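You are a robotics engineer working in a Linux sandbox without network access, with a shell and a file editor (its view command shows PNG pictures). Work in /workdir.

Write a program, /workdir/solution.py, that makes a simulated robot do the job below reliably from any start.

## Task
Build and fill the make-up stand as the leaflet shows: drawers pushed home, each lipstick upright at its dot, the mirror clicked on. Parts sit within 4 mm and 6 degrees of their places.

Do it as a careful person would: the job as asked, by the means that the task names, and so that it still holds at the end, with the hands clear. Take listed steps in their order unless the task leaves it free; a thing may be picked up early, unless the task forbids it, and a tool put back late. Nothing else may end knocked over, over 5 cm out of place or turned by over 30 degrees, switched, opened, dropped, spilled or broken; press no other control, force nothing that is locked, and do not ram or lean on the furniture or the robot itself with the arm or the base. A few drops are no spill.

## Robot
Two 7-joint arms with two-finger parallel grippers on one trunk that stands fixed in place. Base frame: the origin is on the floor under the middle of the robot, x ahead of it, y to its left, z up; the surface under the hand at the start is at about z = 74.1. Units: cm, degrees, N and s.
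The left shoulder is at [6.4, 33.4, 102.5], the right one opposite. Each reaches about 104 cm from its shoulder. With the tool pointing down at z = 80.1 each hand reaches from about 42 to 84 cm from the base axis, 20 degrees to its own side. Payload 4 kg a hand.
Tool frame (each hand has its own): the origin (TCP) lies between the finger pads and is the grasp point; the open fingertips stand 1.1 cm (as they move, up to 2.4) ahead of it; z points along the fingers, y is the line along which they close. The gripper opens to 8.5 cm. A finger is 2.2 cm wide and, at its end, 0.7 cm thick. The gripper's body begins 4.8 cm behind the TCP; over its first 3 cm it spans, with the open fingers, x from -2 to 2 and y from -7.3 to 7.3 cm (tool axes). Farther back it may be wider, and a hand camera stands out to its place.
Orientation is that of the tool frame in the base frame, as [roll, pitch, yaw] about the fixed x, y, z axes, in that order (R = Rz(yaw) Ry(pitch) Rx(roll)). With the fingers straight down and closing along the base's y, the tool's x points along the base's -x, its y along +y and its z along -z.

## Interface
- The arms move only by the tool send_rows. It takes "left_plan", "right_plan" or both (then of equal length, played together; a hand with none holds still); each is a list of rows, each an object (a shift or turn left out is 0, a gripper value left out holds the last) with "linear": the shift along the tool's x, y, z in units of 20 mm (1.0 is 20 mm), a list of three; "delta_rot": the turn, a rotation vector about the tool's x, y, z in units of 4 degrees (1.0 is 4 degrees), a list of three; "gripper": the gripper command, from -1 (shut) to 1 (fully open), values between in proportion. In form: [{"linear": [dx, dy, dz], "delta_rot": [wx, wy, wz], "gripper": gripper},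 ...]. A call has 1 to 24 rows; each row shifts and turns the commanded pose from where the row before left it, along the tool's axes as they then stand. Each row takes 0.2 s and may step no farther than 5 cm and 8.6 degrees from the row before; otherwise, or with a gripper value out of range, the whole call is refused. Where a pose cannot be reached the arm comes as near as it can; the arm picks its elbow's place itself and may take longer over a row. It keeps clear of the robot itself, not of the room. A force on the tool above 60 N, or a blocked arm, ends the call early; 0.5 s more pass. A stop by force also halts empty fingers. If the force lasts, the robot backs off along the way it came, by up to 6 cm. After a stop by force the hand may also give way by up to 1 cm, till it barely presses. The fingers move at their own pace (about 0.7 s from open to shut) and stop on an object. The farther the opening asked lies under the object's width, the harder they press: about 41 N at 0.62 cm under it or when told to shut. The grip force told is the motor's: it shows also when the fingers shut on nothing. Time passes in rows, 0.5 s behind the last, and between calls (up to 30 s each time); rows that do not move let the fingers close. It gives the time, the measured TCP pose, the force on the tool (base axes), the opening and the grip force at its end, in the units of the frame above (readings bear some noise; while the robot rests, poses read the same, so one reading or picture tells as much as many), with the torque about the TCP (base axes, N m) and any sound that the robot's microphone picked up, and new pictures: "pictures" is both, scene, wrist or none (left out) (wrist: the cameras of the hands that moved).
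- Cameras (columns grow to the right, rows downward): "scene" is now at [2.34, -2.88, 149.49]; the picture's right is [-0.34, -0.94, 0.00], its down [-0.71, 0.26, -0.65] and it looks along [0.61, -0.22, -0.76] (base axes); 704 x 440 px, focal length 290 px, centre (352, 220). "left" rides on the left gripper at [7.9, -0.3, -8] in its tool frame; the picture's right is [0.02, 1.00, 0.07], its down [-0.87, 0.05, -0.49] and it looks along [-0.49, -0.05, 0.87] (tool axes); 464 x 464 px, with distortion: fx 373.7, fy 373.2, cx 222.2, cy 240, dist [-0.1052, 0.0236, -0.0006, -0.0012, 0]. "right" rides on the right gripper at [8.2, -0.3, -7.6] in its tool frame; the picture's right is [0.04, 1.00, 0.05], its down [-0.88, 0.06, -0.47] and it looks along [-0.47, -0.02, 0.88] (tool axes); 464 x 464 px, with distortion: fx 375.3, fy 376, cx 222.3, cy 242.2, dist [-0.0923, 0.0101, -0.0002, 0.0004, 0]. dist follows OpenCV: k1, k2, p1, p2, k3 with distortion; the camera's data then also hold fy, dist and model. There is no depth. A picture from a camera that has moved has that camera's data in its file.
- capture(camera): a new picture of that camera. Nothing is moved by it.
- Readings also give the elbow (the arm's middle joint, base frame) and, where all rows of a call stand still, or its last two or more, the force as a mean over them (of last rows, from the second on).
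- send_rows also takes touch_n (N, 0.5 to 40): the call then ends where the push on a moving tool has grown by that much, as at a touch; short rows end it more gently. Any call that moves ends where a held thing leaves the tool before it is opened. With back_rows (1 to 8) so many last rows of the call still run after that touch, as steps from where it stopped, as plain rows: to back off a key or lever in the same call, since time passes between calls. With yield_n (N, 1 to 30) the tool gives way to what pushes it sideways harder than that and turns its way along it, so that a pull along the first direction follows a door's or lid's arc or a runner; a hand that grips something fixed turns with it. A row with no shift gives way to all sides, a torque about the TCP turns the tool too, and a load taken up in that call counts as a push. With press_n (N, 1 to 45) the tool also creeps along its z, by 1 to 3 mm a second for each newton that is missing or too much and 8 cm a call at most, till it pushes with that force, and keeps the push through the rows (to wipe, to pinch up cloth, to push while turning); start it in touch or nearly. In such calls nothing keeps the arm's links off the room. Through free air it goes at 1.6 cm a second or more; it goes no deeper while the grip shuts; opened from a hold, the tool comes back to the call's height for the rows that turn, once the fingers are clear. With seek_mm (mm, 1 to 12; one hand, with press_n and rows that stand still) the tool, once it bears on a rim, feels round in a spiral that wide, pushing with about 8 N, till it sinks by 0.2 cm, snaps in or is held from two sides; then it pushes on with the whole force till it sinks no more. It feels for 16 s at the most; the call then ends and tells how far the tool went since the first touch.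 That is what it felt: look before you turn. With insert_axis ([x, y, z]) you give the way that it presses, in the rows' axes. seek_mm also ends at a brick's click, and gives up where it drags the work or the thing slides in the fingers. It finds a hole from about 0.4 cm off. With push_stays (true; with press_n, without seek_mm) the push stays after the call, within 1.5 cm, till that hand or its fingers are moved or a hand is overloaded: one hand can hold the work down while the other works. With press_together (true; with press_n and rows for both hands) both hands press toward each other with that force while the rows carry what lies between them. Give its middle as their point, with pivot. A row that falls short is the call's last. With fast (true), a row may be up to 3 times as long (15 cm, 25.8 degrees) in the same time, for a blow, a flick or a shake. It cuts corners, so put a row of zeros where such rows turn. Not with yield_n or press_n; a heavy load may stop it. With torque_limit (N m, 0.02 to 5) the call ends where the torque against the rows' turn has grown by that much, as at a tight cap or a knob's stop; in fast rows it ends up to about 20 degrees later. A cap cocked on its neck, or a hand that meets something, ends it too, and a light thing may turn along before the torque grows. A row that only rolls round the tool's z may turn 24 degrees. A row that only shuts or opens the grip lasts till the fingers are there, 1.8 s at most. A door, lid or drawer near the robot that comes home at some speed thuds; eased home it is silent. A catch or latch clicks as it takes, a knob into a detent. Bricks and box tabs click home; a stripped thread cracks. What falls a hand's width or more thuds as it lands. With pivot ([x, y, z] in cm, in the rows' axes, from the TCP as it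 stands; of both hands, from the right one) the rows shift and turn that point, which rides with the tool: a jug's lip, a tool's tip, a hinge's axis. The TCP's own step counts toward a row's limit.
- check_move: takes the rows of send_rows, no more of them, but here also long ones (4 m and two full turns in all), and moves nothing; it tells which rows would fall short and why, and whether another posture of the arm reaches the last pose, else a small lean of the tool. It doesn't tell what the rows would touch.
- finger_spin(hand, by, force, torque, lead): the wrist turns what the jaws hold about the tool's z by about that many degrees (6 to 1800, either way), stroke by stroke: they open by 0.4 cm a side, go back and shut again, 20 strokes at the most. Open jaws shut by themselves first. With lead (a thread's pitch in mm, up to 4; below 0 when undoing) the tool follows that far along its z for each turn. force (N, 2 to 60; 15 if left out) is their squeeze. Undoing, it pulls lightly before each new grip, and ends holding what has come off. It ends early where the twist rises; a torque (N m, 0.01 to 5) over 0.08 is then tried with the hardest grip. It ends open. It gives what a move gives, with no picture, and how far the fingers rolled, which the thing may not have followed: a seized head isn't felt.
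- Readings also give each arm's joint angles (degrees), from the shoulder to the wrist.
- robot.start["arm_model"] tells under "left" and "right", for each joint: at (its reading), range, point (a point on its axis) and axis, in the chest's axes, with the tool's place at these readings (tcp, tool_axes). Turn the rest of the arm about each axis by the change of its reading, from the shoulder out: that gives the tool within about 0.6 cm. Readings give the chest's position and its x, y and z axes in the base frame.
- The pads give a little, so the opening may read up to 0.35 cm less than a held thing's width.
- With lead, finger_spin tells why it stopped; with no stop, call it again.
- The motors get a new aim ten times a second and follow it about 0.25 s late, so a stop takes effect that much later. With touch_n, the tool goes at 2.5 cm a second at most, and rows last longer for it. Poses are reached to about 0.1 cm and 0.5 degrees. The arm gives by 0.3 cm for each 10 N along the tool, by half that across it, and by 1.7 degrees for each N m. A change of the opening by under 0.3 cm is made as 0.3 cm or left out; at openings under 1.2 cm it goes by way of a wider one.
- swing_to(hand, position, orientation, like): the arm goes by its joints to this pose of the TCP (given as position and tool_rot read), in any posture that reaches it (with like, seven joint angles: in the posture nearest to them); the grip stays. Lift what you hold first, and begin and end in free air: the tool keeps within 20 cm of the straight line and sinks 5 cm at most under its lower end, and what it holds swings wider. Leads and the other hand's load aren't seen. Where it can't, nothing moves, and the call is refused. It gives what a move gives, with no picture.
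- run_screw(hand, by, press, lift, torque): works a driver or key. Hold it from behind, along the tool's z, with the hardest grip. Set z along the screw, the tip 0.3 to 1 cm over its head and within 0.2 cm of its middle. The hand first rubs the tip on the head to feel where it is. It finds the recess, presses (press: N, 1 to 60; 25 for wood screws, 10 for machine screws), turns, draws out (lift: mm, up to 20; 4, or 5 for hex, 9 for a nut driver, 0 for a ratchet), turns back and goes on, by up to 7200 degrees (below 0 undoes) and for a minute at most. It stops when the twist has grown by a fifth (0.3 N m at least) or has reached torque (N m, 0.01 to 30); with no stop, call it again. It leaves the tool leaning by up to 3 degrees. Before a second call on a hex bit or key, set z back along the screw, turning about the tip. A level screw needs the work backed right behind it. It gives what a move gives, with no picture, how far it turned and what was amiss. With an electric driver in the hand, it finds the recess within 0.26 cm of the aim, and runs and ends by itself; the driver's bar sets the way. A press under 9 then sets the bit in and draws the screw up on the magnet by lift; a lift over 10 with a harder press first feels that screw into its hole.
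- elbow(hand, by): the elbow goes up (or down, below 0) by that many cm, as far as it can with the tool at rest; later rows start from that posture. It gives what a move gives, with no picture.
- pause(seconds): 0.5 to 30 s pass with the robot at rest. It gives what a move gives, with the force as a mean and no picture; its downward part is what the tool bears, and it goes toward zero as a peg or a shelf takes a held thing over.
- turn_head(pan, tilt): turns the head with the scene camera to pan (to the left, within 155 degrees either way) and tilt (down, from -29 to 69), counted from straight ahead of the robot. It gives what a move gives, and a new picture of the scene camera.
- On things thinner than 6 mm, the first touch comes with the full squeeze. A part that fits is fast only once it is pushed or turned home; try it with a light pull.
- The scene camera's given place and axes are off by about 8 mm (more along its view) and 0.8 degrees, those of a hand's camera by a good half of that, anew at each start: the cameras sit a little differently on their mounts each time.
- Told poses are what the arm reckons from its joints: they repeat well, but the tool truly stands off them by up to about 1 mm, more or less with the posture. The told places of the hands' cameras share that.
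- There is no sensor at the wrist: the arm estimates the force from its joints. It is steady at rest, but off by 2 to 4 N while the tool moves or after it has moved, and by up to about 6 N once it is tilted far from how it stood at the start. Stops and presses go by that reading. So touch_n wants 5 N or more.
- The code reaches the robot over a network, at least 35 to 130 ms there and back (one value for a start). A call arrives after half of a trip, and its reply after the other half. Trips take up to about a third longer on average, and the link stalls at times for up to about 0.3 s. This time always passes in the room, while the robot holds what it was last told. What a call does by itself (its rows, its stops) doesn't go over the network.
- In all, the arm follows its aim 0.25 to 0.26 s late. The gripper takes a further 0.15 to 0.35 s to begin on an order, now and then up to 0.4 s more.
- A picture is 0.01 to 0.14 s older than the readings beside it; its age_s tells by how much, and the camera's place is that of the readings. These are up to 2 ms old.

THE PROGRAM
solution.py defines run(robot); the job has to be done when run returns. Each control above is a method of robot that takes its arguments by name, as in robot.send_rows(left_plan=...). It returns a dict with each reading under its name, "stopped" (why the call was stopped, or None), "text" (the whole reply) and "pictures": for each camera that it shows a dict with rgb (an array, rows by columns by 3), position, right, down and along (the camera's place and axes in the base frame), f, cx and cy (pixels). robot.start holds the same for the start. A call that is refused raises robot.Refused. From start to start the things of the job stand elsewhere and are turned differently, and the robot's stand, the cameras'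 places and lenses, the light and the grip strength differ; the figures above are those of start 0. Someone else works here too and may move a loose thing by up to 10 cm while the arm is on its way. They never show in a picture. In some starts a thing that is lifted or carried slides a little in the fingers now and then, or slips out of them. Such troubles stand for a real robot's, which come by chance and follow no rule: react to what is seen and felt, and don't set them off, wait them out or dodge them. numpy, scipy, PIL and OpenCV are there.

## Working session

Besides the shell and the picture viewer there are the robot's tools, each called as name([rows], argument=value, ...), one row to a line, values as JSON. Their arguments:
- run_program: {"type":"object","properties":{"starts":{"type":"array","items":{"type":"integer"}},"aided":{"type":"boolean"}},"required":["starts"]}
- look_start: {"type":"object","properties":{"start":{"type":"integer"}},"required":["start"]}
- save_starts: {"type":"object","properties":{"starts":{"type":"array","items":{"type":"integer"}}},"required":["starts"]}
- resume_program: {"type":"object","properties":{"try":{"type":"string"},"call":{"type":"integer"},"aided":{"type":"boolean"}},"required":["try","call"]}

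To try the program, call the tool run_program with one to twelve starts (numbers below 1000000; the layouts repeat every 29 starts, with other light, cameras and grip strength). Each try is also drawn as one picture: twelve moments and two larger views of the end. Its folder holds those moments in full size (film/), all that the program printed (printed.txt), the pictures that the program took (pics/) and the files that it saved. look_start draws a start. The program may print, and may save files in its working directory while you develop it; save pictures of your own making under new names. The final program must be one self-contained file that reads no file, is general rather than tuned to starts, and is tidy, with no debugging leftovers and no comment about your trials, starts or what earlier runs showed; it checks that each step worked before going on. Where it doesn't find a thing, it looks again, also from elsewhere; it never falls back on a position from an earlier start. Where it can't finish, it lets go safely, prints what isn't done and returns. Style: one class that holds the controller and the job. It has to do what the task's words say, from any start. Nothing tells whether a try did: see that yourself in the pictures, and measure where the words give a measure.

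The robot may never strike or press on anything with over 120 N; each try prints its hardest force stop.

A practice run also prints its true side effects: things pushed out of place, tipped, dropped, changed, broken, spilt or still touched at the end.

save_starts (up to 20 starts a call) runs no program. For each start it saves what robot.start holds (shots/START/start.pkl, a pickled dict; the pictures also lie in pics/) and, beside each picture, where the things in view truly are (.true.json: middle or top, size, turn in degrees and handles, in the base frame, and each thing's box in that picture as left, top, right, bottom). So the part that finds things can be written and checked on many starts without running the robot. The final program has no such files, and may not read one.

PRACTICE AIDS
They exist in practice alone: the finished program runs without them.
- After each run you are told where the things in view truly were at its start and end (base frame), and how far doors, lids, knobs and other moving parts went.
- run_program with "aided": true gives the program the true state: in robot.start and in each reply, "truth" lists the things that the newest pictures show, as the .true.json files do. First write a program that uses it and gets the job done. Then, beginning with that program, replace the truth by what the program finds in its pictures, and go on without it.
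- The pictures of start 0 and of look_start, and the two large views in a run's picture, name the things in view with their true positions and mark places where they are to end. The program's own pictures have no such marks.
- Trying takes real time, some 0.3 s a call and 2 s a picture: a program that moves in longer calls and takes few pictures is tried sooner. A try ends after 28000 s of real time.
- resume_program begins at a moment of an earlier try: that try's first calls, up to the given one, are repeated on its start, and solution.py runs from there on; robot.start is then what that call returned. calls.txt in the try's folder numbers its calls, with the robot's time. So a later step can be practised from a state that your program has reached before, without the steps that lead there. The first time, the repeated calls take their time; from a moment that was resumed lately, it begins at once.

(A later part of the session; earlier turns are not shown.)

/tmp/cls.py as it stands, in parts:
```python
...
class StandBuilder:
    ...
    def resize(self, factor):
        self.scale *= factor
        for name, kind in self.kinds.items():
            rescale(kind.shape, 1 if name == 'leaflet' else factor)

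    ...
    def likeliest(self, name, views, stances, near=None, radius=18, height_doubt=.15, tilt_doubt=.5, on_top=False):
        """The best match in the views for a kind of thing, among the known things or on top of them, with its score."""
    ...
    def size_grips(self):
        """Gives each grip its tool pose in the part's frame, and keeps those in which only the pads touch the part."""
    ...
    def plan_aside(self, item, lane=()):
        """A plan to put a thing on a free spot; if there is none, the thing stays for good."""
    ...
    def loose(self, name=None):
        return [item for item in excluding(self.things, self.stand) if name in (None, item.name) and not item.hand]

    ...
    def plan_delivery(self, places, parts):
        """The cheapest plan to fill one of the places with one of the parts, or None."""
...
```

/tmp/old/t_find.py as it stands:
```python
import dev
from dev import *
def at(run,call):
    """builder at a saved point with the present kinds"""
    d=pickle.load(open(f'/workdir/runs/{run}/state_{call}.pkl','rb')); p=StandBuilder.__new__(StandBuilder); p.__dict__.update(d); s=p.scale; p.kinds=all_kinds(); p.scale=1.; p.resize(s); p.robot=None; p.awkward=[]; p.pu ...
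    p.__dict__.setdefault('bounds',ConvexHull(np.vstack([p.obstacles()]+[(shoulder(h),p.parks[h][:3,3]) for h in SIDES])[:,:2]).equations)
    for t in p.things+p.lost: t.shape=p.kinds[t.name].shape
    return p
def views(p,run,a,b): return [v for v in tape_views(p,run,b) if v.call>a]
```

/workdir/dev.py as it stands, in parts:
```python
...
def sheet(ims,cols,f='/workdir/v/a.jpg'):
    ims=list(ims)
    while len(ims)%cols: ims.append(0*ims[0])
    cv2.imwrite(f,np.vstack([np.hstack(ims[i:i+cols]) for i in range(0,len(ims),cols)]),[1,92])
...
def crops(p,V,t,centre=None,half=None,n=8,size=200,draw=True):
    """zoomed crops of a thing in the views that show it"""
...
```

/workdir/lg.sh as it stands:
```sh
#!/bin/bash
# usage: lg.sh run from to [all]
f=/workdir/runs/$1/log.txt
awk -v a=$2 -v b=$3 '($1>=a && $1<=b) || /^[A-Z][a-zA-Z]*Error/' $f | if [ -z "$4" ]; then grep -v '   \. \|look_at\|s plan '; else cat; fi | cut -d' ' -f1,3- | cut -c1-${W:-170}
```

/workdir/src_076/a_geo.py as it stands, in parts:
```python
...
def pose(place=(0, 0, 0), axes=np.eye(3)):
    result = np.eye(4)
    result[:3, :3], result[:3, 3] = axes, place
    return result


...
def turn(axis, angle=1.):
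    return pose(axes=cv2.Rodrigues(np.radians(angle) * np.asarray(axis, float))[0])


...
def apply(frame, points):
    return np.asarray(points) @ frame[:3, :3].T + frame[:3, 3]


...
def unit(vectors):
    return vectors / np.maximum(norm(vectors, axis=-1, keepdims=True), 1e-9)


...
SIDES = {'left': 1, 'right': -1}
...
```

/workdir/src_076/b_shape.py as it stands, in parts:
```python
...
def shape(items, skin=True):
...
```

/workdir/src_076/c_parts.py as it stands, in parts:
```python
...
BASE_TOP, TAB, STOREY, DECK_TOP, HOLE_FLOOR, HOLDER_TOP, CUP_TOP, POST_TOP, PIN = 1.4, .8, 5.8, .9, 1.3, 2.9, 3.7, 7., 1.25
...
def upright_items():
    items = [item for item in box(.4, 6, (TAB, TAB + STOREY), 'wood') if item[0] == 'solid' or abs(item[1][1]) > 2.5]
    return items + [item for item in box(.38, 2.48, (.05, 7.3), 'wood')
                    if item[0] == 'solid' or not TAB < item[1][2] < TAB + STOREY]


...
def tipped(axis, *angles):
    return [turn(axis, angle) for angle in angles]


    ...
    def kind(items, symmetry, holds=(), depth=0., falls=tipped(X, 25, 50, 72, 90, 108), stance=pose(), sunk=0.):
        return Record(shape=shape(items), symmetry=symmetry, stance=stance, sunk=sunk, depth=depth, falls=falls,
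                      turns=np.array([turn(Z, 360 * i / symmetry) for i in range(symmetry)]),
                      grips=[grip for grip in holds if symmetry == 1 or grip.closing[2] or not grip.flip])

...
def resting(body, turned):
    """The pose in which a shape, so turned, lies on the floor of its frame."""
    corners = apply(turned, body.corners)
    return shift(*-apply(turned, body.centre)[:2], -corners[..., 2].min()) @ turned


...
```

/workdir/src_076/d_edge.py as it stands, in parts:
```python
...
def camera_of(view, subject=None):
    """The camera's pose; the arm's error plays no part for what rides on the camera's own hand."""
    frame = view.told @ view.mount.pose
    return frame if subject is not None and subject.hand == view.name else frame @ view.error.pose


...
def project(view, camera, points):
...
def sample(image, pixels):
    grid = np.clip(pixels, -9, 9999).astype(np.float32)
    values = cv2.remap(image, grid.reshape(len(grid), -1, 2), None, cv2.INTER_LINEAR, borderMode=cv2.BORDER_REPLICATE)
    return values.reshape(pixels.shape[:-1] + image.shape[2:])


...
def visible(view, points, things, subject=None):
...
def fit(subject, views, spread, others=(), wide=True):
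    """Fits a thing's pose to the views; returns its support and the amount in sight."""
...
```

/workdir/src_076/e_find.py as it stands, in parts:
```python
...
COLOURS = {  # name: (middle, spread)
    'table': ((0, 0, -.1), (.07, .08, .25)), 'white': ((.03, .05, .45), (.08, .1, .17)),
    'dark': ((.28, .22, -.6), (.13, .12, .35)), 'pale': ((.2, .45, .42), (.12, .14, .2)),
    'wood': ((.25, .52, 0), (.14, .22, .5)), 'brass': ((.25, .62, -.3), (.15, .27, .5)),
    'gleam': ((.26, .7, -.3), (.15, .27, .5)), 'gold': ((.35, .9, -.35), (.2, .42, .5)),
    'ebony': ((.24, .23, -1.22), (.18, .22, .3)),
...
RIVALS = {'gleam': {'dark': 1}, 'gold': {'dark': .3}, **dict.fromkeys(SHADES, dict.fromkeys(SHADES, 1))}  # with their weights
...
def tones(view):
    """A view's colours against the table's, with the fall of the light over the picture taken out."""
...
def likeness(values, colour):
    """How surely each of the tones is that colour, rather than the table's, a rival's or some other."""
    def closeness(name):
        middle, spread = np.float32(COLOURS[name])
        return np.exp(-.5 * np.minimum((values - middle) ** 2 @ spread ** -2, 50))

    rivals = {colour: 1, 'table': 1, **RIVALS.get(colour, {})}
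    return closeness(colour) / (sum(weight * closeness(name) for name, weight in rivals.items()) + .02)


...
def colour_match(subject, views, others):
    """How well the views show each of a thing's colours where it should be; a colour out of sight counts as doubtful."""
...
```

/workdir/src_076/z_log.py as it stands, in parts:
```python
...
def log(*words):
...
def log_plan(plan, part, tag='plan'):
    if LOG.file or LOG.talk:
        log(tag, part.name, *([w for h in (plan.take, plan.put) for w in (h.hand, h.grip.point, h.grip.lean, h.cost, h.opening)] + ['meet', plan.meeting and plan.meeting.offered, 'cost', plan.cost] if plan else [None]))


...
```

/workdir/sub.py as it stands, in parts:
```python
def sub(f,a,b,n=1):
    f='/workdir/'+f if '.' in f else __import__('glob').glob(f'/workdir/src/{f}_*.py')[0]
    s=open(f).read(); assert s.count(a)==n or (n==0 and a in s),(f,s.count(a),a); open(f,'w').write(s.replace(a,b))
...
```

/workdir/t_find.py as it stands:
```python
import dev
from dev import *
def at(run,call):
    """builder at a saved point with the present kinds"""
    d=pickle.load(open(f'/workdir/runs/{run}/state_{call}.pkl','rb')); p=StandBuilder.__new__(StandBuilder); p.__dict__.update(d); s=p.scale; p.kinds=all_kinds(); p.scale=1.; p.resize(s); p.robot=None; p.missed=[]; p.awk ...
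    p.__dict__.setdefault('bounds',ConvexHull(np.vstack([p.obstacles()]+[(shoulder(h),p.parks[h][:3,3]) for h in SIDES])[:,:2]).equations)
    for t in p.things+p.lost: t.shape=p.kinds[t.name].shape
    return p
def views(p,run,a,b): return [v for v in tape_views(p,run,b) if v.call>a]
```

```bash
cd /workdir && python build.py final && cp solution.py final_079.py && cat mis.sh && ./mis.sh 079_start212 7 3 | cut -c1-230; echo; grep -n "likeliest\|MISHAP\|REFOUND" runs/079_start217/log.txt | awk '$1+0>0' | cut -d: -f2- | awk '$1>65' | cut -c1-120 | head -70; echo; grep "likeliest\|MISHAP\|calibr" runs/079_start225/log.txt | head -22 | cut -c1-140
```

```text
2546 lines
#!/bin/bash
# usage: mis.sh run [before] [after]
W=${W:-190} ./lg.sh $1 0 99999 | awk '!($2=="still" && $(NF-7)>.55)' | grep -v 'POINT' | grep -B${2:-3} -A${3:-3} 'MISHAP' | sed 's/work>advance>//; s/carry_out>//'
45 likeliest powder brush 0.50 19 [58.27 -18.91 74.16]
45 likeliest mirror 0.52 19 [55.1 33.45 74.56]
45 likeliest post 0.54 1 [58.74 -23.25 74.15]
45 RIM 0.54 -176.80 4.80
45 CHOSEN upright left [0 0 6.2] -40 11.65 3.20 left [0 0 6.2] -40 4.74 3.20 meet None cost 16.39
49 ELBOW left [-34 40 -42 119 -43 -12 74] [-5 32 0 120 -122 18 143]
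50 ASTRAY left 0.07 0.32 [-22 35 -23 119 26 -9 0] [61.63 29.53 86.56 -179.7 -40.1 -20]
50 MISHAP the left arm did not follow its way approach>poise>travel>cross
50 UNFLIP left [-22 35 -23 119 26 -9 0]
50 travel fault left 9.70 ease -9.70 [0 13 0 114 -161 42 -172] 14 17 over 0.00 [61.63 29.53 86.56 -179.7 -40.1 -20] [70.7 26.22 126.86 -96.6 -67.5 -96.6]
89 measure base 0.87 [-0.05 0.05 0.06 0.02 -0.08 0.03] [-0.01 0.01 0.11 -0.11 -0.07 -0.02] [0 -0.03 -0.09 0.16 0 0] [-0.01 0.01 0.11 -0.1 -0.08 -0.02]

67 309s MISHAP stopped in row 10 (left hand): the held thing left the tool work>advance>carry_out>insert>poise>travel>cr
123 415s likeliest upright 0.27 59 [54.61 21 73.51]
123 432s likeliest upright 0.26 59 [53.06 9.61 74.74]
129 486s likeliest upright 0.21 59 [54.88 20.99 73.84]
129 515s likeliest upright 0.22 59 [55.26 8.79 74.71]
133 563s likeliest upright 0.20 59 [55.07 18.93 74.9]
133 597s likeliest upright 0.20 59 [56.37 8.36 74.74]
157 678s likeliest upright 0.37 59 [68.79 31.34 73.04]
157 717s likeliest upright 0.21 59 [52.18 9.91 74.72]
166 779s likeliest upright 0.27 59 [42.19 -26.14 74.09]
166 843s likeliest upright 0.22 59 [62.41 6.46 74.17]
189 925s likeliest upright 0.30 59 [68.88 31.58 72.74]
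189 962s likeliest upright 0.23 59 [55.13 20.71 73.91]
197 986s MISHAP the upright is nowhere to be seen take_stock>find_again>find
242 1065s likeliest upright 0.23 59 [54.67 20.55 73.36]
242 1092s likeliest upright 0.25 59 [51.67 10.12 74.62]
246 1135s likeliest upright 0.25 59 [54.85 20.38 73.33]
246 1179s likeliest upright 0.23 59 [51.71 10.12 74.59]
248 1219s likeliest upright 0.21 59 [54.44 20.8 72.97]
248 1243s likeliest upright 0.25 59 [53.77 9.03 75.1]
272 1304s likeliest upright 0.31 59 [42.26 -26.46 74.39]
272 1334s likeliest upright 0.28 59 [52.63 10.07 75.1]
279 1383s likeliest upright 0.30 59 [64.94 41.13 73.31]
279 1415s likeliest upright 0.28 59 [52.63 10.07 75.1]
303 1486s likeliest upright 0.35 59 [68.84 31.38 73.01]
303 1521s likeliest upright 0.20 59 [51.77 10.11 74.7]
303 1521s REFOUND upright [68.84 31.38 73.79 -3.3 74.6 75]
317 1572s MISHAP stopped in row 7 (left hand): the held thing left the tool work>advance>carry_out>insert>poise>travel>c
386 1668s likeliest upright 0.29 59 [75.97 37.24 72.8]
386 1686s likeliest upright 0.25 59 [64.77 41.03 73.15]
388 1723s likeliest upright 0.28 59 [64.43 38.95 73.13]
388 1745s likeliest upright 0.27 59 [70.41 39.88 76.08]
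390 1783s likeliest upright 0.28 59 [69.79 37.2 74.85]
390 1807s likeliest upright 0.26 59 [70.41 39.87 76.09]
414 1863s likeliest upright 0.29 59 [28.9 -57.57 72.67]
414 1895s likeliest upright 0.26 59 [64.8 40.98 73.22]
421 1940s likeliest upright 0.32 59 [35.07 -36.75 73.85]
421 1969s likeliest upright 0.26 59 [64.8 40.98 73.22]
445 2032s likeliest upright 0.29 59 [76.1 38.73 73.2]
445 2068s likeliest upright 0.27 59 [69.26 36.56 75.24]
454 2092s MISHAP the upright is nowhere to be seen take_stock>find_again>find
518 2179s likeliest upright 0.28 59 [69.31 36.55 75.25]
518 2195s likeliest upright 0.27 59 [69.6 36.4 75.74]
525 2234s likeliest upright 0.31 59 [69.7 37.29 74.53]
525 2253s likeliest upright 0.29 59 [69.64 36.99 75.11]
529 2290s likeliest upright 0.29 59 [69.64 37.23 74.57]
529 2312s likeliest upright 0.25 59 [69.52 36.45 75.75]
552 2364s likeliest upright 0.32 59 [29.3 -53.93 72.61]
552 2392s likeliest upright 0.28 59 [69.26 36.28 75.5]
558 2431s likeliest upright 0.29 59 [42.07 -25.85 74.52]
558 2459s likeliest upright 0.28 59 [69.26 36.28 75.5]
582 2522s likeliest upright 0.29 59 [42.19 -26.21 74.21]
582 2559s likeliest upright 0.28 59 [60.36 15.49 73.74]
589 2579s MISHAP the upright is nowhere to be seen take_stock>find_again>find
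640 2633s likeliest upright 0.68 1 [60.38 15.45 73.77]
640 2633s REFOUND upright [60.37 15.45 73.78 125 89.9 -135.7]
783 2911s MISHAP the back panel does not sit right work>advance>carry_out

22 34s likeliest base 0.57 6 [58.57 -10 73.55]
22 97s likeliest deck 0.33 59 [71.68 -37.03 73.7]
22 109s likeliest drawer 0.54 18 [73.94 6.26 73.3]
22 119s likeliest drawer 0.52 19 [60.16 8.11 73.74]
22 122s calibrated 26.08 73.58 [0.06 0.23 0.26 0.16 0.22 -0.24] [-0.15 0.08 0.15 0.41 0.1 -0.35] 0.62 0.89
22 126s likeliest base 0.79 6 [58.08 -10.05 73.66]
22 150s likeliest deck 0.37 59 [71.89 -37.86 73.63]
30 237s likeliest deck 0.35 59 [71.87 -37.86 73.55]
35 286s likeliest deck 0.35 59 [71.86 -37.84 73.55]
57 377s likeliest deck 0.35 59 [71.89 -37.83 73.53]
65 474s likeliest deck 0.34 59 [71.89 -37.82 73.51]
88 616s likeliest deck 0.35 59 [71.86 -37.85 73.59]
95 639s MISHAP the deck is nowhere to be seen work>survey>find
116 666s likeliest base 0.58 6 [58.57 -9.98 73.49]
116 687s likeliest deck 0.33 59 [71.7 -37.07 73.6]
116 691s likeliest drawer 0.51 19 [60.17 8.12 73.75]
116 693s likeliest drawer 0.54 13 [73.98 6.28 73.33]
116 694s calibrated 26.07 73.57 [0.07 0.23 0.27 0.17 0.2 -0.24] [-0.14 0.09 0.15 0.43 0.07 -0.35] 0.61 0.90
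116 697s likeliest base 0.79 6 [58.09 -10.03 73.66]
116 725s likeliest deck 0.34 59 [71.89 -37.85 73.61]
124 808s likeliest deck 0.34 59 [71.87 -37.84 73.55]
129 866s likeliest deck 0.35 59 [71.86 -37.86 73.59]
```

```bash
cd /workdir && ./lg.sh 079_start217 50 123 | cut -c1-170 | tail -32; ./lg.sh 079_start217 303 386 | cut -c1-170 | tail -40; ./lg.sh 079_start217 589 660 | cut -c1-170 | grep -v "lipstick\|brush"; cat > t_a.py <<'E'
from t_find import *
run='079_start217'
p=at(run,67); ims=[]
for a,b in ((67,123),(317,386),(589,640)):
    V=views(p,run,a,b); c=np.array([64,24,75.])
    V=[v for v in V if visible(v,np.array([[60,15,74.],[69,33,74]]),[]).all()]
    for v in V[:2]+V[-2:]:
        im=v.rgb[:,:,::-1].copy(); cv2.putText(im,str(v.call),(5,20),0,.6,(0,255,255),2); ims.append(cv2.resize(im,(400,400)))
sheet(ims,4)
E
python t_a.py
```

```text
51 RIM 0.49 173.60 3.00
51 POINT 1
51 CHOSEN upright left [0 0 5.2] 0 0.23 3.20 left [0 0 5.2] 0 1.52 3.20 meet None cost 1.75
54 ELBOW left [-10 49 -42 33 32 104 0] [0 45 0 33 0 102 11]
57 measure upright 0.77 [-0.02 -0.05 0 0.02 0.16 0.1]
67 MISHAP stopped in row 10 (left hand): the held thing left the tool work>advance>carry_out>insert>poise>travel>cross>move>play
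67 POINT mishap
95 ELBOW right [-27 23 -50 110 -8 30 -19] [10 15 0 111 -41 39 10]
103 still base 0.79 1545.87 [-0.04 0.04 0.02 0.3 0.04 -0.03]
103 measure base 0.83 [-0.03 -0.02 -0.03 -0.12 -0.06 0.02] [0.02 0.06 0.11 -0.05 -0.03 -0.04] [-0.04 -0.01 0 0.11 0 0.05] [0.01 0 -0.01 -0.01 0 0]
103 still deck 0.78 2193.01 [0.04 0.01 0.04 0.2 0.31 -0.04]
103 still drawer 0.78 1338.98 [0.01 0 0.07 0.19 0.37 -0.25]
103 still drawer 0.68 935.04 [0 -0.01 0.05 -0.11 0 -0.07]
103 still upright 0.79 192.24 [0.16 -0.11 0.04 -0.35 -0.58 1.06]
103 still back panel 0.77 482.29 [-0.01 -0.08 0.03 0.02 -0.02 0.77]
103 still upright 0.80 174.74 [0.11 -0.04 0.02 0.18 -0.1 0.78]
103 still ruby lipstick 0.78 177.48 [0.01 0.02 -0.03 0.01 0.09 0]
103 still rose lipstick 0.76 322.34 [-0.05 0.06 0 0.24 0.11 0]
103 still coral lipstick 0.77 164.10 [-0.04 0.08 -0.02 0.39 -0.05 0]
103 still plum lipstick 0.73 194.97 [-0.08 0.08 -0.01 0.41 0.7 0]
103 still cocoa lipstick 0.79 296.91 [-0.03 0.05 -0.01 0.07 0.12 0]
103 still onyx lipstick 0.80 237.93 [-0.03 0.07 -0.02 0.06 0.26 0]
103 still shadow brush 0.86 65.07 [0 0.09 -0.01 0.37 0.09 0]
103 still shadow brush 0.80 45.72 [-0.13 0.03 0 0.13 0.42 0]
103 still powder brush 0.77 106.71 [-0.05 0.08 0.02 0.02 0.25 0]
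103 still powder brush 0.80 50.21 [-0.07 0.09 0.01 0.44 0.44 0]
103 still mirror 0.59 227.44 [0.01 0.01 -0.02 -0.02 0.16 0.11]
110 measure mirror 0.60 [0 0 -0.03 -0.05 -0.33 0.8] [0.05 -0.01 0.01 0.01 0.06 0.01]
110 still post 0.83 70.43 [0.05 0.03 -0.02 -0.03 -0.2 -1.22]
113 ELBOW right [-8 43 -36 90 -22 39 40] [13 37 0 92 -53 51 63]
123 likeliest upright 0.27 59 [54.61 21 73.51]
123 likeliest upright 0.26 59 [53.06 9.61 74.74]
303 likeliest upright 0.35 59 [68.84 31.38 73.01]
303 likeliest upright 0.20 59 [51.77 10.11 74.7]
303 REFOUND upright [68.84 31.38 73.79 -3.3 74.6 75]
303 POINT 1
303 CHOSEN upright left [0 -2 5.2] 0 7.19 1.50 left [0 -2 5.2] 0 1.02 3.20 meet None cost 8.21
306 ELBOW left [-15 46 -47 32 35 108 5] [-3 41 0 33 1 105 18]
309 measure upright 0.79 [-0.04 0.04 0 -0.09 0.31 0.2]
317 MISHAP stopped in row 7 (left hand): the held thing left the tool work>advance>carry_out>insert>poise>travel>cross>move>play
317 POINT mishap
353 still base 0.71 1537.54 [0.01 -0.04 0.01 -0.16 -0.11 0.18]
353 measure base 0.77 [-0.11 0 -0.01 0.07 0.19 -0.12] [-0.01 0.07 0.08 -0.13 -0.07 -0.07] [-0.02 0.05 -0.04 -0.07 -0.02 -0.01] [-0.01 0.06 0.07 -0.13 -0.07 -0.06]
353 still deck 0.75 1898.17 [0.03 -0.04 -0.05 -0.13 0.16 0.01]
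353 still drawer 0.81 1401.18 [0.02 -0.04 -0.05 0.02 -0.01 -0.07]
353 still drawer 0.76 1080.65 [-0.02 -0.06 -0.03 0.06 0.12 -0.12]
353 still back panel 0.82 494.38 [0.03 0.08 0.01 -0.05 0.12 -0.34]
353 still upright 0.83 211.18 [-0.08 0.06 0.08 0.02 -0.46 -0.35]
353 still ruby lipstick 0.77 152.39 [0.02 -0.03 0 -0.13 -0.11 0]
353 still rose lipstick 0.73 313.63 [-0.03 -0.02 -0.06 -0.04 0.03 0]
353 still coral lipstick 0.79 134.14 [-0.04 0.01 -0.04 0.08 -0.02 0]
353 still plum lipstick 0.73 161.18 [0.02 0 -0.05 0.06 -0.1 0]
353 still cocoa lipstick 0.74 337.55 [-0.06 -0.03 -0.04 -0.02 0.22 0]
353 still onyx lipstick 0.74 185.82 [-0.02 -0.01 0 -0.25 -0.01 0]
353 still shadow brush 0.85 52.22 [-0.05 0.04 -0.02 0.19 0.11 0]
353 still shadow brush 0.83 36.76 [-0.04 0.01 -0.01 0.03 0.24 0]
353 still powder brush 0.77 92.78 [-0.04 -0.02 0.01 -0.03 0.09 0]
353 still powder brush 0.81 40.34 [-0.06 0.02 -0.04 0.11 0.3 0]
353 still mirror 0.60 253.15 [0.04 0.01 0 0.18 0.4 -0.12]
361 measure mirror 0.63 [0.16 -0.05 -0.04 -0.23 -0.3 0.24] [-0.04 0.06 0.01 -0.08 -0.07 -0.02]
361 still post 0.87 57.78 [-0.04 0.03 -0.06 0.02 0.15 -0.35]
361 still upright 0.42 504.12 [0.16 0.1 -0.25 -0.62 1.01 1.16]
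369 measure upright 0.42 [-0.02 -0.01 0.06 -0.05 0.25 0.67] [-0.01 -0.04 0.03 0.04 -0.01 0.01]
378 measure upright 0.65 [0.03 0.11 0.01 0.37 -0.22 -0.15] [0.05 0.02 -0.01 -0.03 0.07 0.02] [-0.05 0.02 0 -0.03 -0.07 -0.03]
386 likeliest upright 0.29 59 [75.97 37.24 72.8]
386 likeliest upright 0.25 59 [64.77 41.03 73.15]
589 MISHAP the upright is nowhere to be seen take_stock>find_again>find
589 POINT mishap
627 ELBOW right [110 23 57 120 28 23 58] [67 17 0 119 60 39 26]
629 still base 0.68 1367.86 [0.15 0.01 0.05 0.2 -0.08 -0.04]
629 measure base 0.81 [-0.02 -0.02 -0.01 -0.12 -0.02 -0.01] [0.07 -0.05 -0.04 0.1 0.12 0.06] [0 0.08 -0.14 0 0.01 0.03] [-0.08 0.01 0.07 0.07 -0.08 -0.03]
629 still deck 0.75 2233.99 [0.04 0.03 0.07 -0.07 -0.34 0.12]
629 still drawer 0.77 1337.63 [-0.66 0.27 0.05 0.04 -0.02 -3.08]
629 still drawer 0.80 1006.00 [-0.07 -0.28 0.05 0.19 0.19 -0.23]
629 still back panel 0.79 503.78 [0.01 -0.01 0.05 -0.11 0.06 -0.03]
629 still upright 0.74 225.78 [0.01 0.01 0.03 -0.01 -0.08 -0.01]
629 still mirror 0.61 230.64 [-0.04 0.06 0.01 0.38 0.36 -0.57]
629 still post 0.90 42.63 [0.03 0.01 0.01 -0.02 0.08 0.04]
629 still upright 0.66 576.76 [0.04 0 0.11 -0.15 0.18 -0.11]
640 likeliest upright 0.68 1 [60.38 15.45 73.77]
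640 REFOUND upright [60.37 15.45 73.78 125 89.9 -135.7]
640 POINT 2
640 jobs [14, 14, 10, 24, 10, 30, 10, 30, 42, 30, 28, 28, 30, 42, 16, 16, 17, 17, 10, 12]
640 stand 81 stay 118.05 best 136.24 91.60 [56.1 1.46 73.4 0 0 -20.3] [50.1 -1.54 73.4 0 0 -80.3]
640 DRAG right 0 12 12
649 measure upright 0.68 [0 0.09 0.01 -0.06 0.12 -0.04]
660 measure upright 0.71 [0.01 0.02 0.05 0.5 0.03 0.02] base 0.80 [0.18 0.23 0 0 0.01 1.38] [0.09 0.14 -0.04 -0.3 0.16 0.05]
```

View /workdir/v/a.jpg

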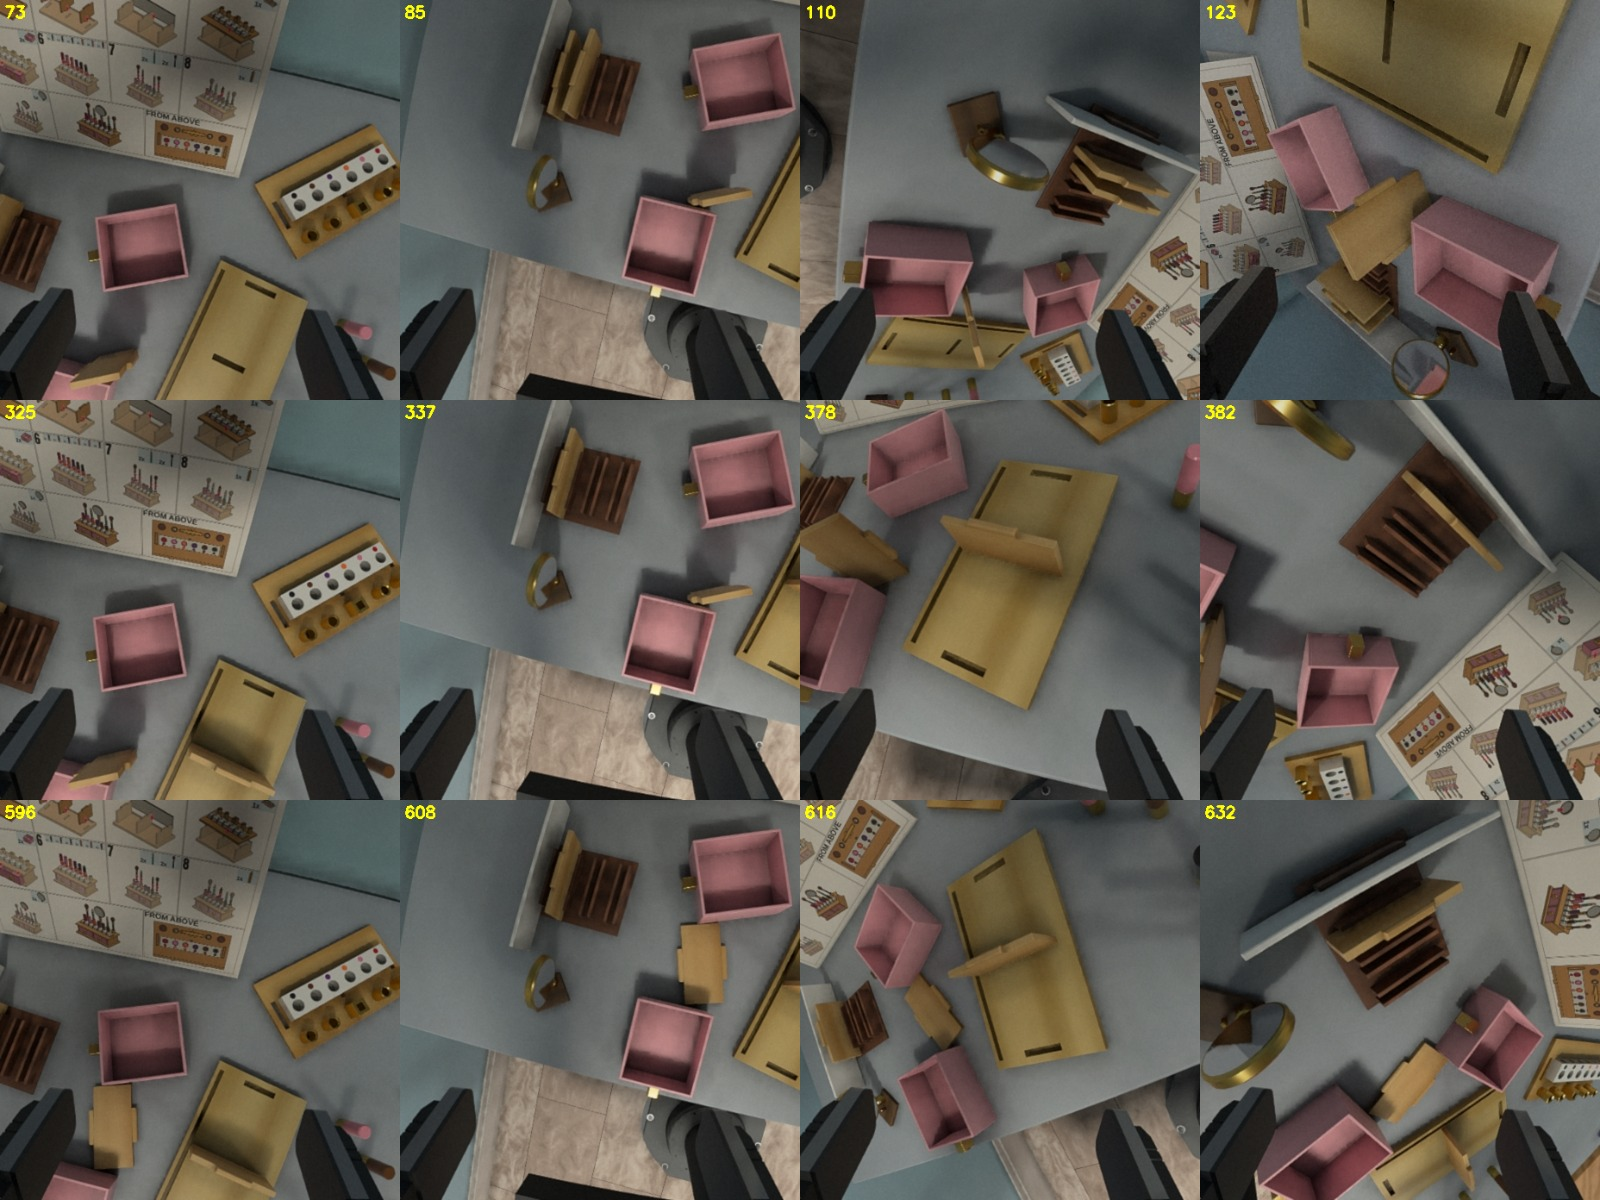

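```bash
cd /workdir && sed -n 84,178p src/c_parts.py; grep -n "def rests" -A12 src/k_room.py; grep -n "def plan_aside" -A36 src/k_room.py | cut -d- -f2-; grep -n "falls" src/[d-m]*.py | cut -c1-150
```

```text
            for point in itertools.product(xs, ys, zs) for flip in (0, 180) for lean in leans]


def low_grips(width, closing, xs, ys, zs, height, downs=(-90, 90)):
    """Grips for a fallen part, whose points lie at that height above the table; at the leans in downs the tool points down."""
    return [grip for down in downs for tilt in (0, -15, 15, -30, 30) for slope in [np.radians(abs(tilt))]
            for grip in grips(width, closing, xs, ys, zs, 8 + .15 * abs(tilt) / height, [down + tilt],
                              (.95 * height - .14 - 1.1 * np.sin(slope)) / np.cos(slope))]


def tipped(axis, *angles):
    return [turn(axis, angle) for angle in angles]


PUSHES = grips(0, X, [0], [-13], [3.5], leans=range(-30, 61, 15)) + grips(0, Y, [0], [-13], [3], 2, range(-45, 46, 15))


def all_kinds():
    """Each kind of thing: how many ways round it looks the same, its grips, the depth of its seat, the ways in which it
    may fall, and how high it stands at first and how deep in its holder."""
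    def kind(items, symmetry, holds=(), depth=0., falls=tipped(X, 25, 50, 72, 90, 108), stance=pose(), sunk=0.):
        return Record(shape=shape(items), symmetry=symmetry, stance=stance, sunk=sunk, depth=depth, falls=falls,
                      turns=np.array([turn(Z, 360 * i / symmetry) for i in range(symmetry)]),
                      grips=[grip for grip in holds if symmetry == 1 or grip.closing[2] or not grip.flip])

    raised, cup, leaning = shift(z=.38), CUP_TOP - DECK_TOP, (0, 18, 36, 54, 72, 90)
    upright = (grips(.8, X, [0], [0, -2, 2, -4.6, 4.6], [5.2, 6.2]) + grips(.8, X, [0], [0], [6.95], 4)
               + grips(.8, X, [0], [0], [DEEP_GRIP], 8) + grips(.8, X, [0], [0], [7.7], 30)
               + grips(.8, X, [0], [-5.5, 5.5, -6.2, 6.2], [5.2], 12) + grips(4.96, Y, [-.8, .8], [0], [7.3], 20, [0], .37)
               + low_grips(STOREY, Z, [0], [-4.2, 4.2], [TAB + STOREY / 2], .4))
    panel = grips(.6, Y, [-2.5, 2.5, -5, 5, -8, 8], [0], [4.4, 5.5]) + low_grips(6.47, Z, [0, -4, 4, -8, 8], [0], [3.27], .3, [0])
    finely = range(-65, 66, 5)
    deck = (grips(4.2, Y, [0], [-.3], [2.3]) + grips(4.2, Y, [0], [-.3], [2.7], 4, finely)
            + grips(4.2, Y, [-2.8, 2.8], [-.3], [2.3, 2.7], 28, finely) + grips(4.2, Y, [-7, 7], [-.3], [2.3, 2.7], 56)
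            + grips(2.36, X, [0], [CUP_Y], [2.7, 3.1], 40, finely))
    drawer = (grips(.39, Y, [-2.4, 2.4], [-5.8], [4]) + grips(.39, Y, [0], [5.8], [4], 3)
              + grips(.39, X, [-5.15, 5.15], [-3.5], [4], 9) + grips(1.5, X, [0], [-7.4, -7.9], [3.1], 6, range(-30, 211, 15))
              + grips(2.05, Z, [0], [-7.4], [3.08], 9, range(-90, 91, 30)))
    brush = grips(1.2, Y, [0], [0], [7, 6, 8, 4.5]) + low_grips(1.2, Y, [0], [0], [7, 3.5], .6)
    post = grips(1.2, Y, [0], [0], [5.4]) + low_grips(1.2, Y, [0], [0], [5.4, 2], .6)
    mirror = grips(1.2, Y, [0], [0], [6.7]) + low_grips(1.72, X, [0], [0], [.2], .86)
    lipstick = (grips(1.88, Y, [0], [0], [5.3]) + low_grips(1.88, Y, [0], [0], [5.3, 1.8], .94)
                + grips(7.1, Z, [0, -.4, .4], [0], [3.55], 24, [0], .3)
                + grips(1.88, Y, [0], [0], [3.5], 16, (-105, -90, -75, 75, 90, 105), .35))
    return {
        'base': kind(base_items(), 1, falls=()),
        'upright': kind(upright_items(), 2, upright, TAB, tipped(Y, *leaning) + [turn(X, 28) @ turn(Y, 90)], raised, 1.2),
        'back panel': kind(box(12, .3, (.03, 6.5), 'white'), 2, panel, TAB,
                           tipped(X, *leaning) + [turn(Y, 20) @ turn(X, 90)], raised),
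        'deck': kind(deck_items(), 1, deck, TAB, ()),
        'drawer': kind(drawer_items(), 1, drawer, falls=tipped(X, -90, -15, 15, 180) + tipped(Y, -90, -15, 15, 90)),
        'powder brush': kind(brush_items('ebony', 'sable', (9.5, 10.6, 12.8, 13.4), (.9, 1.3, .9)),
                             ROUND, brush, cup, stance=raised, sunk=2.3),
        'shadow brush': kind(brush_items('teal', 'cream', (9.5, 11.1, 11.8), (.55, .35)), ROUND, brush, cup, stance=raised, sunk=2.3),
        'post': kind(box(.6, .6, (0, POST_TOP), 'gold') + rod(0, 0, (POST_TOP, POST_TOP + PIN), .29, 'gold'),
                     4, post, cup, stance=raised, sunk=2.3),
        'mirror': kind(mirror_items(), 2, mirror, PIN, tipped(X, 20, 45, 70, 90, 105), shift(z=.9)),
        'leaflet': kind(leaflet_items(), 1, falls=(), stance=turn(X, -30)),
        **{shade + ' lipstick': kind(lipstick_items(shade), ROUND, lipstick, HOLDER_TOP - HOLE_FLOOR) for shade in SHADES}}


def resting(body, turned):
    """The pose in which a shape, so turned, lies on the floor of its frame."""
    corners = apply(turned, body.corners)
    return shift(*-apply(turned, body.centre)[:2], -corners[..., 2].min()) @ turned


def seat_of(place):
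    return place.host.part.pose @ place.seat


def fingertip(opening):
    """How far the fingertips stand ahead of the TCP."""
    return np.sqrt(5.749 ** 2 - (opening / 2 - .57) ** 2) - 3.3


@functools.lru_cache(maxsize=None)
def hand_shape(opening, skin=False):
    gap, tip = opening / 2, fingertip(opening)
    boxes = [(2, 6.3 + gap / 4, (-9.8, -4.75)), ((-5.4, -3), 1.5, (-12.3, -8.2)),
             ((6.4, 9.9), 1.7, (-11.6, -7.6)), ((3, 8), 1.7, (-14, -10.5)), ((3.8, 7.6), 4.7, (-17, -14))]
    items = rod(0, 0, (-14, -8.5), 3.9, '', False) + rod(0, 0, (-36, -14), 4.9, '', False)
    for side in (-1, 1):
        def span(inner, outer):
            return side * inner, side * min(outer, 7.4)

        boxes += [(1.1, span(gap, gap + .7), (tip - 3.75, tip)), (.8, span(gap + .1, gap + 1.25), (tip - 4.2, tip - .65)),
                  (1.35, span(gap + .1, gap + 3), (tip - 5.8, tip - 4.2)),
                  (1.95, span(gap + .1, gap + 1.4), (tip - 5.8, tip - 4.4)),
                  (1.95, span(.7 * gap + .2, gap + 4.4), (-4.75, tip - 5.6))]
        for x, y in ((1.103, .156), (1.103, .664), (-1.088, .005)):
            items += line((x, side * (gap + y), tip - 3.4), (x, side * (gap + y), tip - .5), step=.2)
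        items += line((-.7, side * gap, tip + .01), (.7, side * gap, tip + .01), step=.15)
        for x, z in ((1.06, tip - .272), (1.1, tip - 3.732)):
            items += line((x, side * (gap + .18), z), (x, side * (gap + .6), z), step=.05)
102:    def rests(self, item):
103-        """The turns with which a thing can rest on the table: standing, and else lying."""
104-        return [pose()] + [fall for fall in self.kinds[item.name].falls if abs(fall[2, 2]) < .1]
105-
106-    def plan_aside(self, item, lane=()):
107-        """A plan to put a thing on a free spot; if there is none, the thing stays for good."""
108-        item.stays = True
109-        for fall in self.rests(item)[:1 if item.pose[2, 2] > .9 else None]:
110-            spots, costs = self.free_spots(item, fall, lane)
111-            plan = self.plan_carry(item, spots, lambda hold: costs[hold.place])
112-            if plan:
113-                log('ASIDE', item.name, plan.put.pose)  #D
114-                item.place, item.stays = None, False
106:    def plan_aside(self, item, lane=()):
        """A plan to put a thing on a free spot; if there is none, the thing stays for good."""
        item.stays = True
        for fall in self.rests(item)[:1 if item.pose[2, 2] > .9 else None]:
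            spots, costs = self.free_spots(item, fall, lane)
            plan = self.plan_carry(item, spots, lambda hold: costs[hold.place])
            if plan:
                log('ASIDE', item.name, plan.put.pose)  #D
                item.place, item.stays = None, False
                return plan
        raise RuntimeError(f'no hand can put the {item.name} aside')

    def set_down(self, item, put):
        hand = item.hand
        self.travel(hand, shift(z=HOVER + .5) @ put.pose @ inverse(item.pose))
        self.check_held(item)
        self.measure_in_hand(self.both_views(hand, item), item)
        if self.lower(item, shift(z=-.6) @ put.pose, .9, 6) < .3 and not self.state['stopped']:
            raise RuntimeError(f'there is no table under the {item.name}')
        self.let_go(hand, put.opening)
        item.pose, item.sunk = put.pose, 0.

    def ways_out(self, item, points):
        """The level shifts that take a thing past the others to where the hands get at it better, each with its gain."""
        def merit(outline):
            stretch = min(norm(outline.mean(0) - shoulder(hand)[:2]) for hand in SIDES)
            inland = np.minimum(self.margins[cells_of(outline)], 5)
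            return 6 * np.minimum(others.query(outline)[0], 5).mean() + 5 * inland.mean() - 1.5 * max(abs(stretch - 52) - 12, 0)

        others, here = KDTree(points[:, :2]), apply(item.pose, spread_out(item.shape.skin, 40))[:, :2]
        lengthwise = heading(item.pose[:, np.argmax(item.shape.high - item.shape.low)])
        for bearing in range(0, 360, 15):
            push = NUDGE * turn(Z, lengthwise + bearing)[:3, 0]
            gaps = [gap_to(item.shape, pose(share * push + .4 * Z) @ item.pose, points, .3) for share in np.linspace(0, 1.2, 16)]
            gain = merit(here + push[:2]) - merit(here)
            if min(gaps) > gaps[0] - .15 and gain > -3:
                yield push, gain
src/k_room.py:104:        return [pose()] + [fall for fall in self.kinds[item.name].falls if abs(fall[2, 2]) < .1]
src/m_job.py:215:        stances = [(kind.stance, kind.sunk)] + [(resting(kind.shape, fall), 0.) for fall in kind.falls]
```

```bash
cd /workdir && cat > t_b2.py <<'E'
from t_find import *
import re
run='079_start225'
st=min(int(re.findall(r'state_(\d+)',g)[0]) for g in glob.glob(f'runs/{run}/state_*.pkl') if int(re.findall(r'state_(\d+)',g)[0])>100)
p=at(run,st); V=views(p,run,95,st); d=p.loose('deck')[0]
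print(st,fit(d,V,[.1,.1,.1,.5,.5,.5],p.things,False),colour_match(d,V,p.things))
body=d.shape
for col in set(body.colours)-{'','white'}:
  for h in SIDES:
    vals=[]
    for v in V:
        if v.name!=h: continue
        P=apply(d.pose,body.skin[body.colours==col]); N=body.normals[body.colours==col]@d.pose[:3,:3].T; C=camera_of(v)
        s=((N*unit(C[:3,3]-P)).sum(1)>.3)&visible(v,P,p.things,d)
        if s.any(): vals.append(sample(tones(v),project(v,C,P[s])))
    if vals: vals=np.vstack(vals); print(col,h,np.median(vals,0),vals.std(0),COLOURS[col],likeness(vals,col).mean().round(2), np.exp(p.mounts[h].table))
sheet(crops(p,V,d,n=4,size=300,draw=False),4)
E
python t_b2.py
```

```text
181 namespace(support=np.float64(0.8006860771392347), amount=np.float64(7465.839124111389)) 0.5544572091610429
brass left [ 0.24  0.77 -0.07] [0.07 0.3  0.08] ((0.25, 0.62, -0.3), (0.15, 0.27, 0.5)) 0.9 [105.26  99.67 101.9 ]
brass right [ 0.4   1.59 -0.26] [0.11 0.63 0.55] ((0.25, 0.62, -0.3), (0.15, 0.27, 0.5)) 0.28 [117.95 113.52 112.88]
wood left [0.19 0.48 0.12] [0.03 0.1  0.29] ((0.25, 0.52, 0), (0.14, 0.22, 0.5)) 0.96 [105.26  99.67 101.9 ]
wood right [0.21 0.6  0.02] [0.04 0.16 0.27] ((0.25, 0.52, 0), (0.14, 0.22, 0.5)) 0.95 [117.95 113.52 112.88]
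```

View /workdir/v/a.jpg

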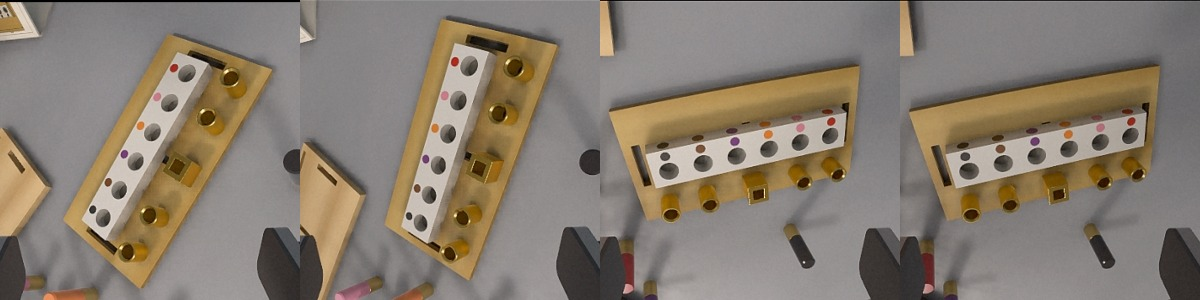

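```bash
cd /workdir && cp -r src src_079 && grep -n "def mirror_items" -A10 src/c_parts.py && grep -n "'brass'" src/*.py | cut -c1-110 && cat > e42.py <<'E'
from sub import *
sub('e',"""    rivals = {colour: 1, 'table': 1, **RIVALS.get(colour, {})}
""","""    if colour == 'brass':  # a camera may show it with hardly any blue
        values = np.minimum(values, [np.inf, 1., np.inf])
    rivals = {colour: 1, 'table': 1, **RIVALS.get(colour, {})}
""")
sub('c',"""        'upright': kind(upright_items(), 2, upright, TAB, tipped(Y, *leaning) + [turn(X, 28) @ turn(Y, 90)], raised, 1.2),""",
"""        'upright': kind(upright_items(), 2, upright, TAB,
                        tipped(Y, *leaning) + [prop @ turn(Y, 90) for prop in tipped(X, 28, 55, 78)], raised, 1.2),""")
E
python e42.py && cat > t_a2.py <<'E'
from t_find import *
run='079_start217'
p=at(run,197); V=views(p,run,67,123); p.size_grips(); name='upright'; kind=p.kinds[name]
print([t.name for t in p.lost]); near=np.r_[apply(p.lost[0].pose,kind.shape.centre)[:2],p.height+2]
st=[(kind.stance,kind.sunk)]+[(resting(kind.shape,f),0.) for f in kind.falls]
s,it=p.likeliest(name,V,st,near,height_doubt=.4,tilt_doubt=6); log(it.pose,it.pose[2,:3],apply(it.pose,kind.shape.corners)[...,2].min()-p.height)
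p.things.append(it); sheet(crops(p,V,it,n=10),5)
pl=p.plan_delivery([q for q in p.places if q.step==2],[it]); print(pl and pl.cost)
if pl: log_plan(pl,it,'x')
else: pl=p.plan_aside(it); log_plan(pl,it,'aside')
E
python t_a2.py
```

```text
65:def mirror_items():
66-    disc = shift(z=5.65) @ turn(X, 90)
67-    items = [('solid', disc, np.array([4, 4, .42]), True, 'brass'), ('solid', disc, np.array([3.7, 3.7, .6]), True, '')]
68-    for radius, y in ((4, -.42), (4, .42), (3.7, -.6), (3.7, .6)):
69-        items += ring((0, y, 5.65), radius, (X, Z))
70-    return items + rod(0, 0, (0, 1.7), .86, 'brass') + ring(.05 * Z, .84)
71-
72-
73-def leaflet_items():
74-    """The board, with the wooden patches of its two boldest drawings."""
75-    patches = ((6.1, 18.4), (1.7, 3.5)), ((6.1, 18.4), (5.4, 7.7)), ((-5, -1), (2.4, 4))
src/c_parts.py:35:    items += box(1.18, (CUP_Y - 1.18, CUP_Y + 1.18), (DECK_TOP, CUP_TOP), 'brass') + rim(0, 
src/c_parts.py:41:        items += rod(x, CUP_Y, (DECK_TOP, CUP_TOP), .9, 'brass')
src/c_parts.py:50:    return items + box(5.35, 6, (0, .4), 'pink', False) + box(.75, (-7.95, -6), (2.05, 4.1),
src/c_parts.py:54:    items = rod(0, 0, (0, 2.55), .94, 'brass') + rod(0, 0, (2.55, 7.1), .94, shade)
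src/c_parts.py:59:    items = rod(0, 0, (0, 7.5), .6, handle) + rod(0, 0, (7.5, 9.5), .6, 'brass') + ring(.05 
src/c_parts.py:67:    items = [('solid', disc, np.array([4, 4, .42]), True, 'brass'), ('solid', disc, np.array
src/c_parts.py:70:    return items + rod(0, 0, (0, 1.7), .86, 'brass') + ring(.05 * Z, .84)
src/e_find.py:9:    'wood': ((.25, .52, 0), (.14, .22, .5)), 'brass': ((.25, .62, -.3), (.15, .27, .5)),
src/e_find.py:150:    looks = np.select([(body.colours == 'wood') & (normals[:, 2] > .7), body.colours == 'bra
['upright']
123 3s likeliest upright 0.65 1 [56.69 14.43 79.42]
123 3s [56.69 14.43 79.42 90.1 -0.1 -161.2] [0 1 0] 0.05
12.129160746619972
```

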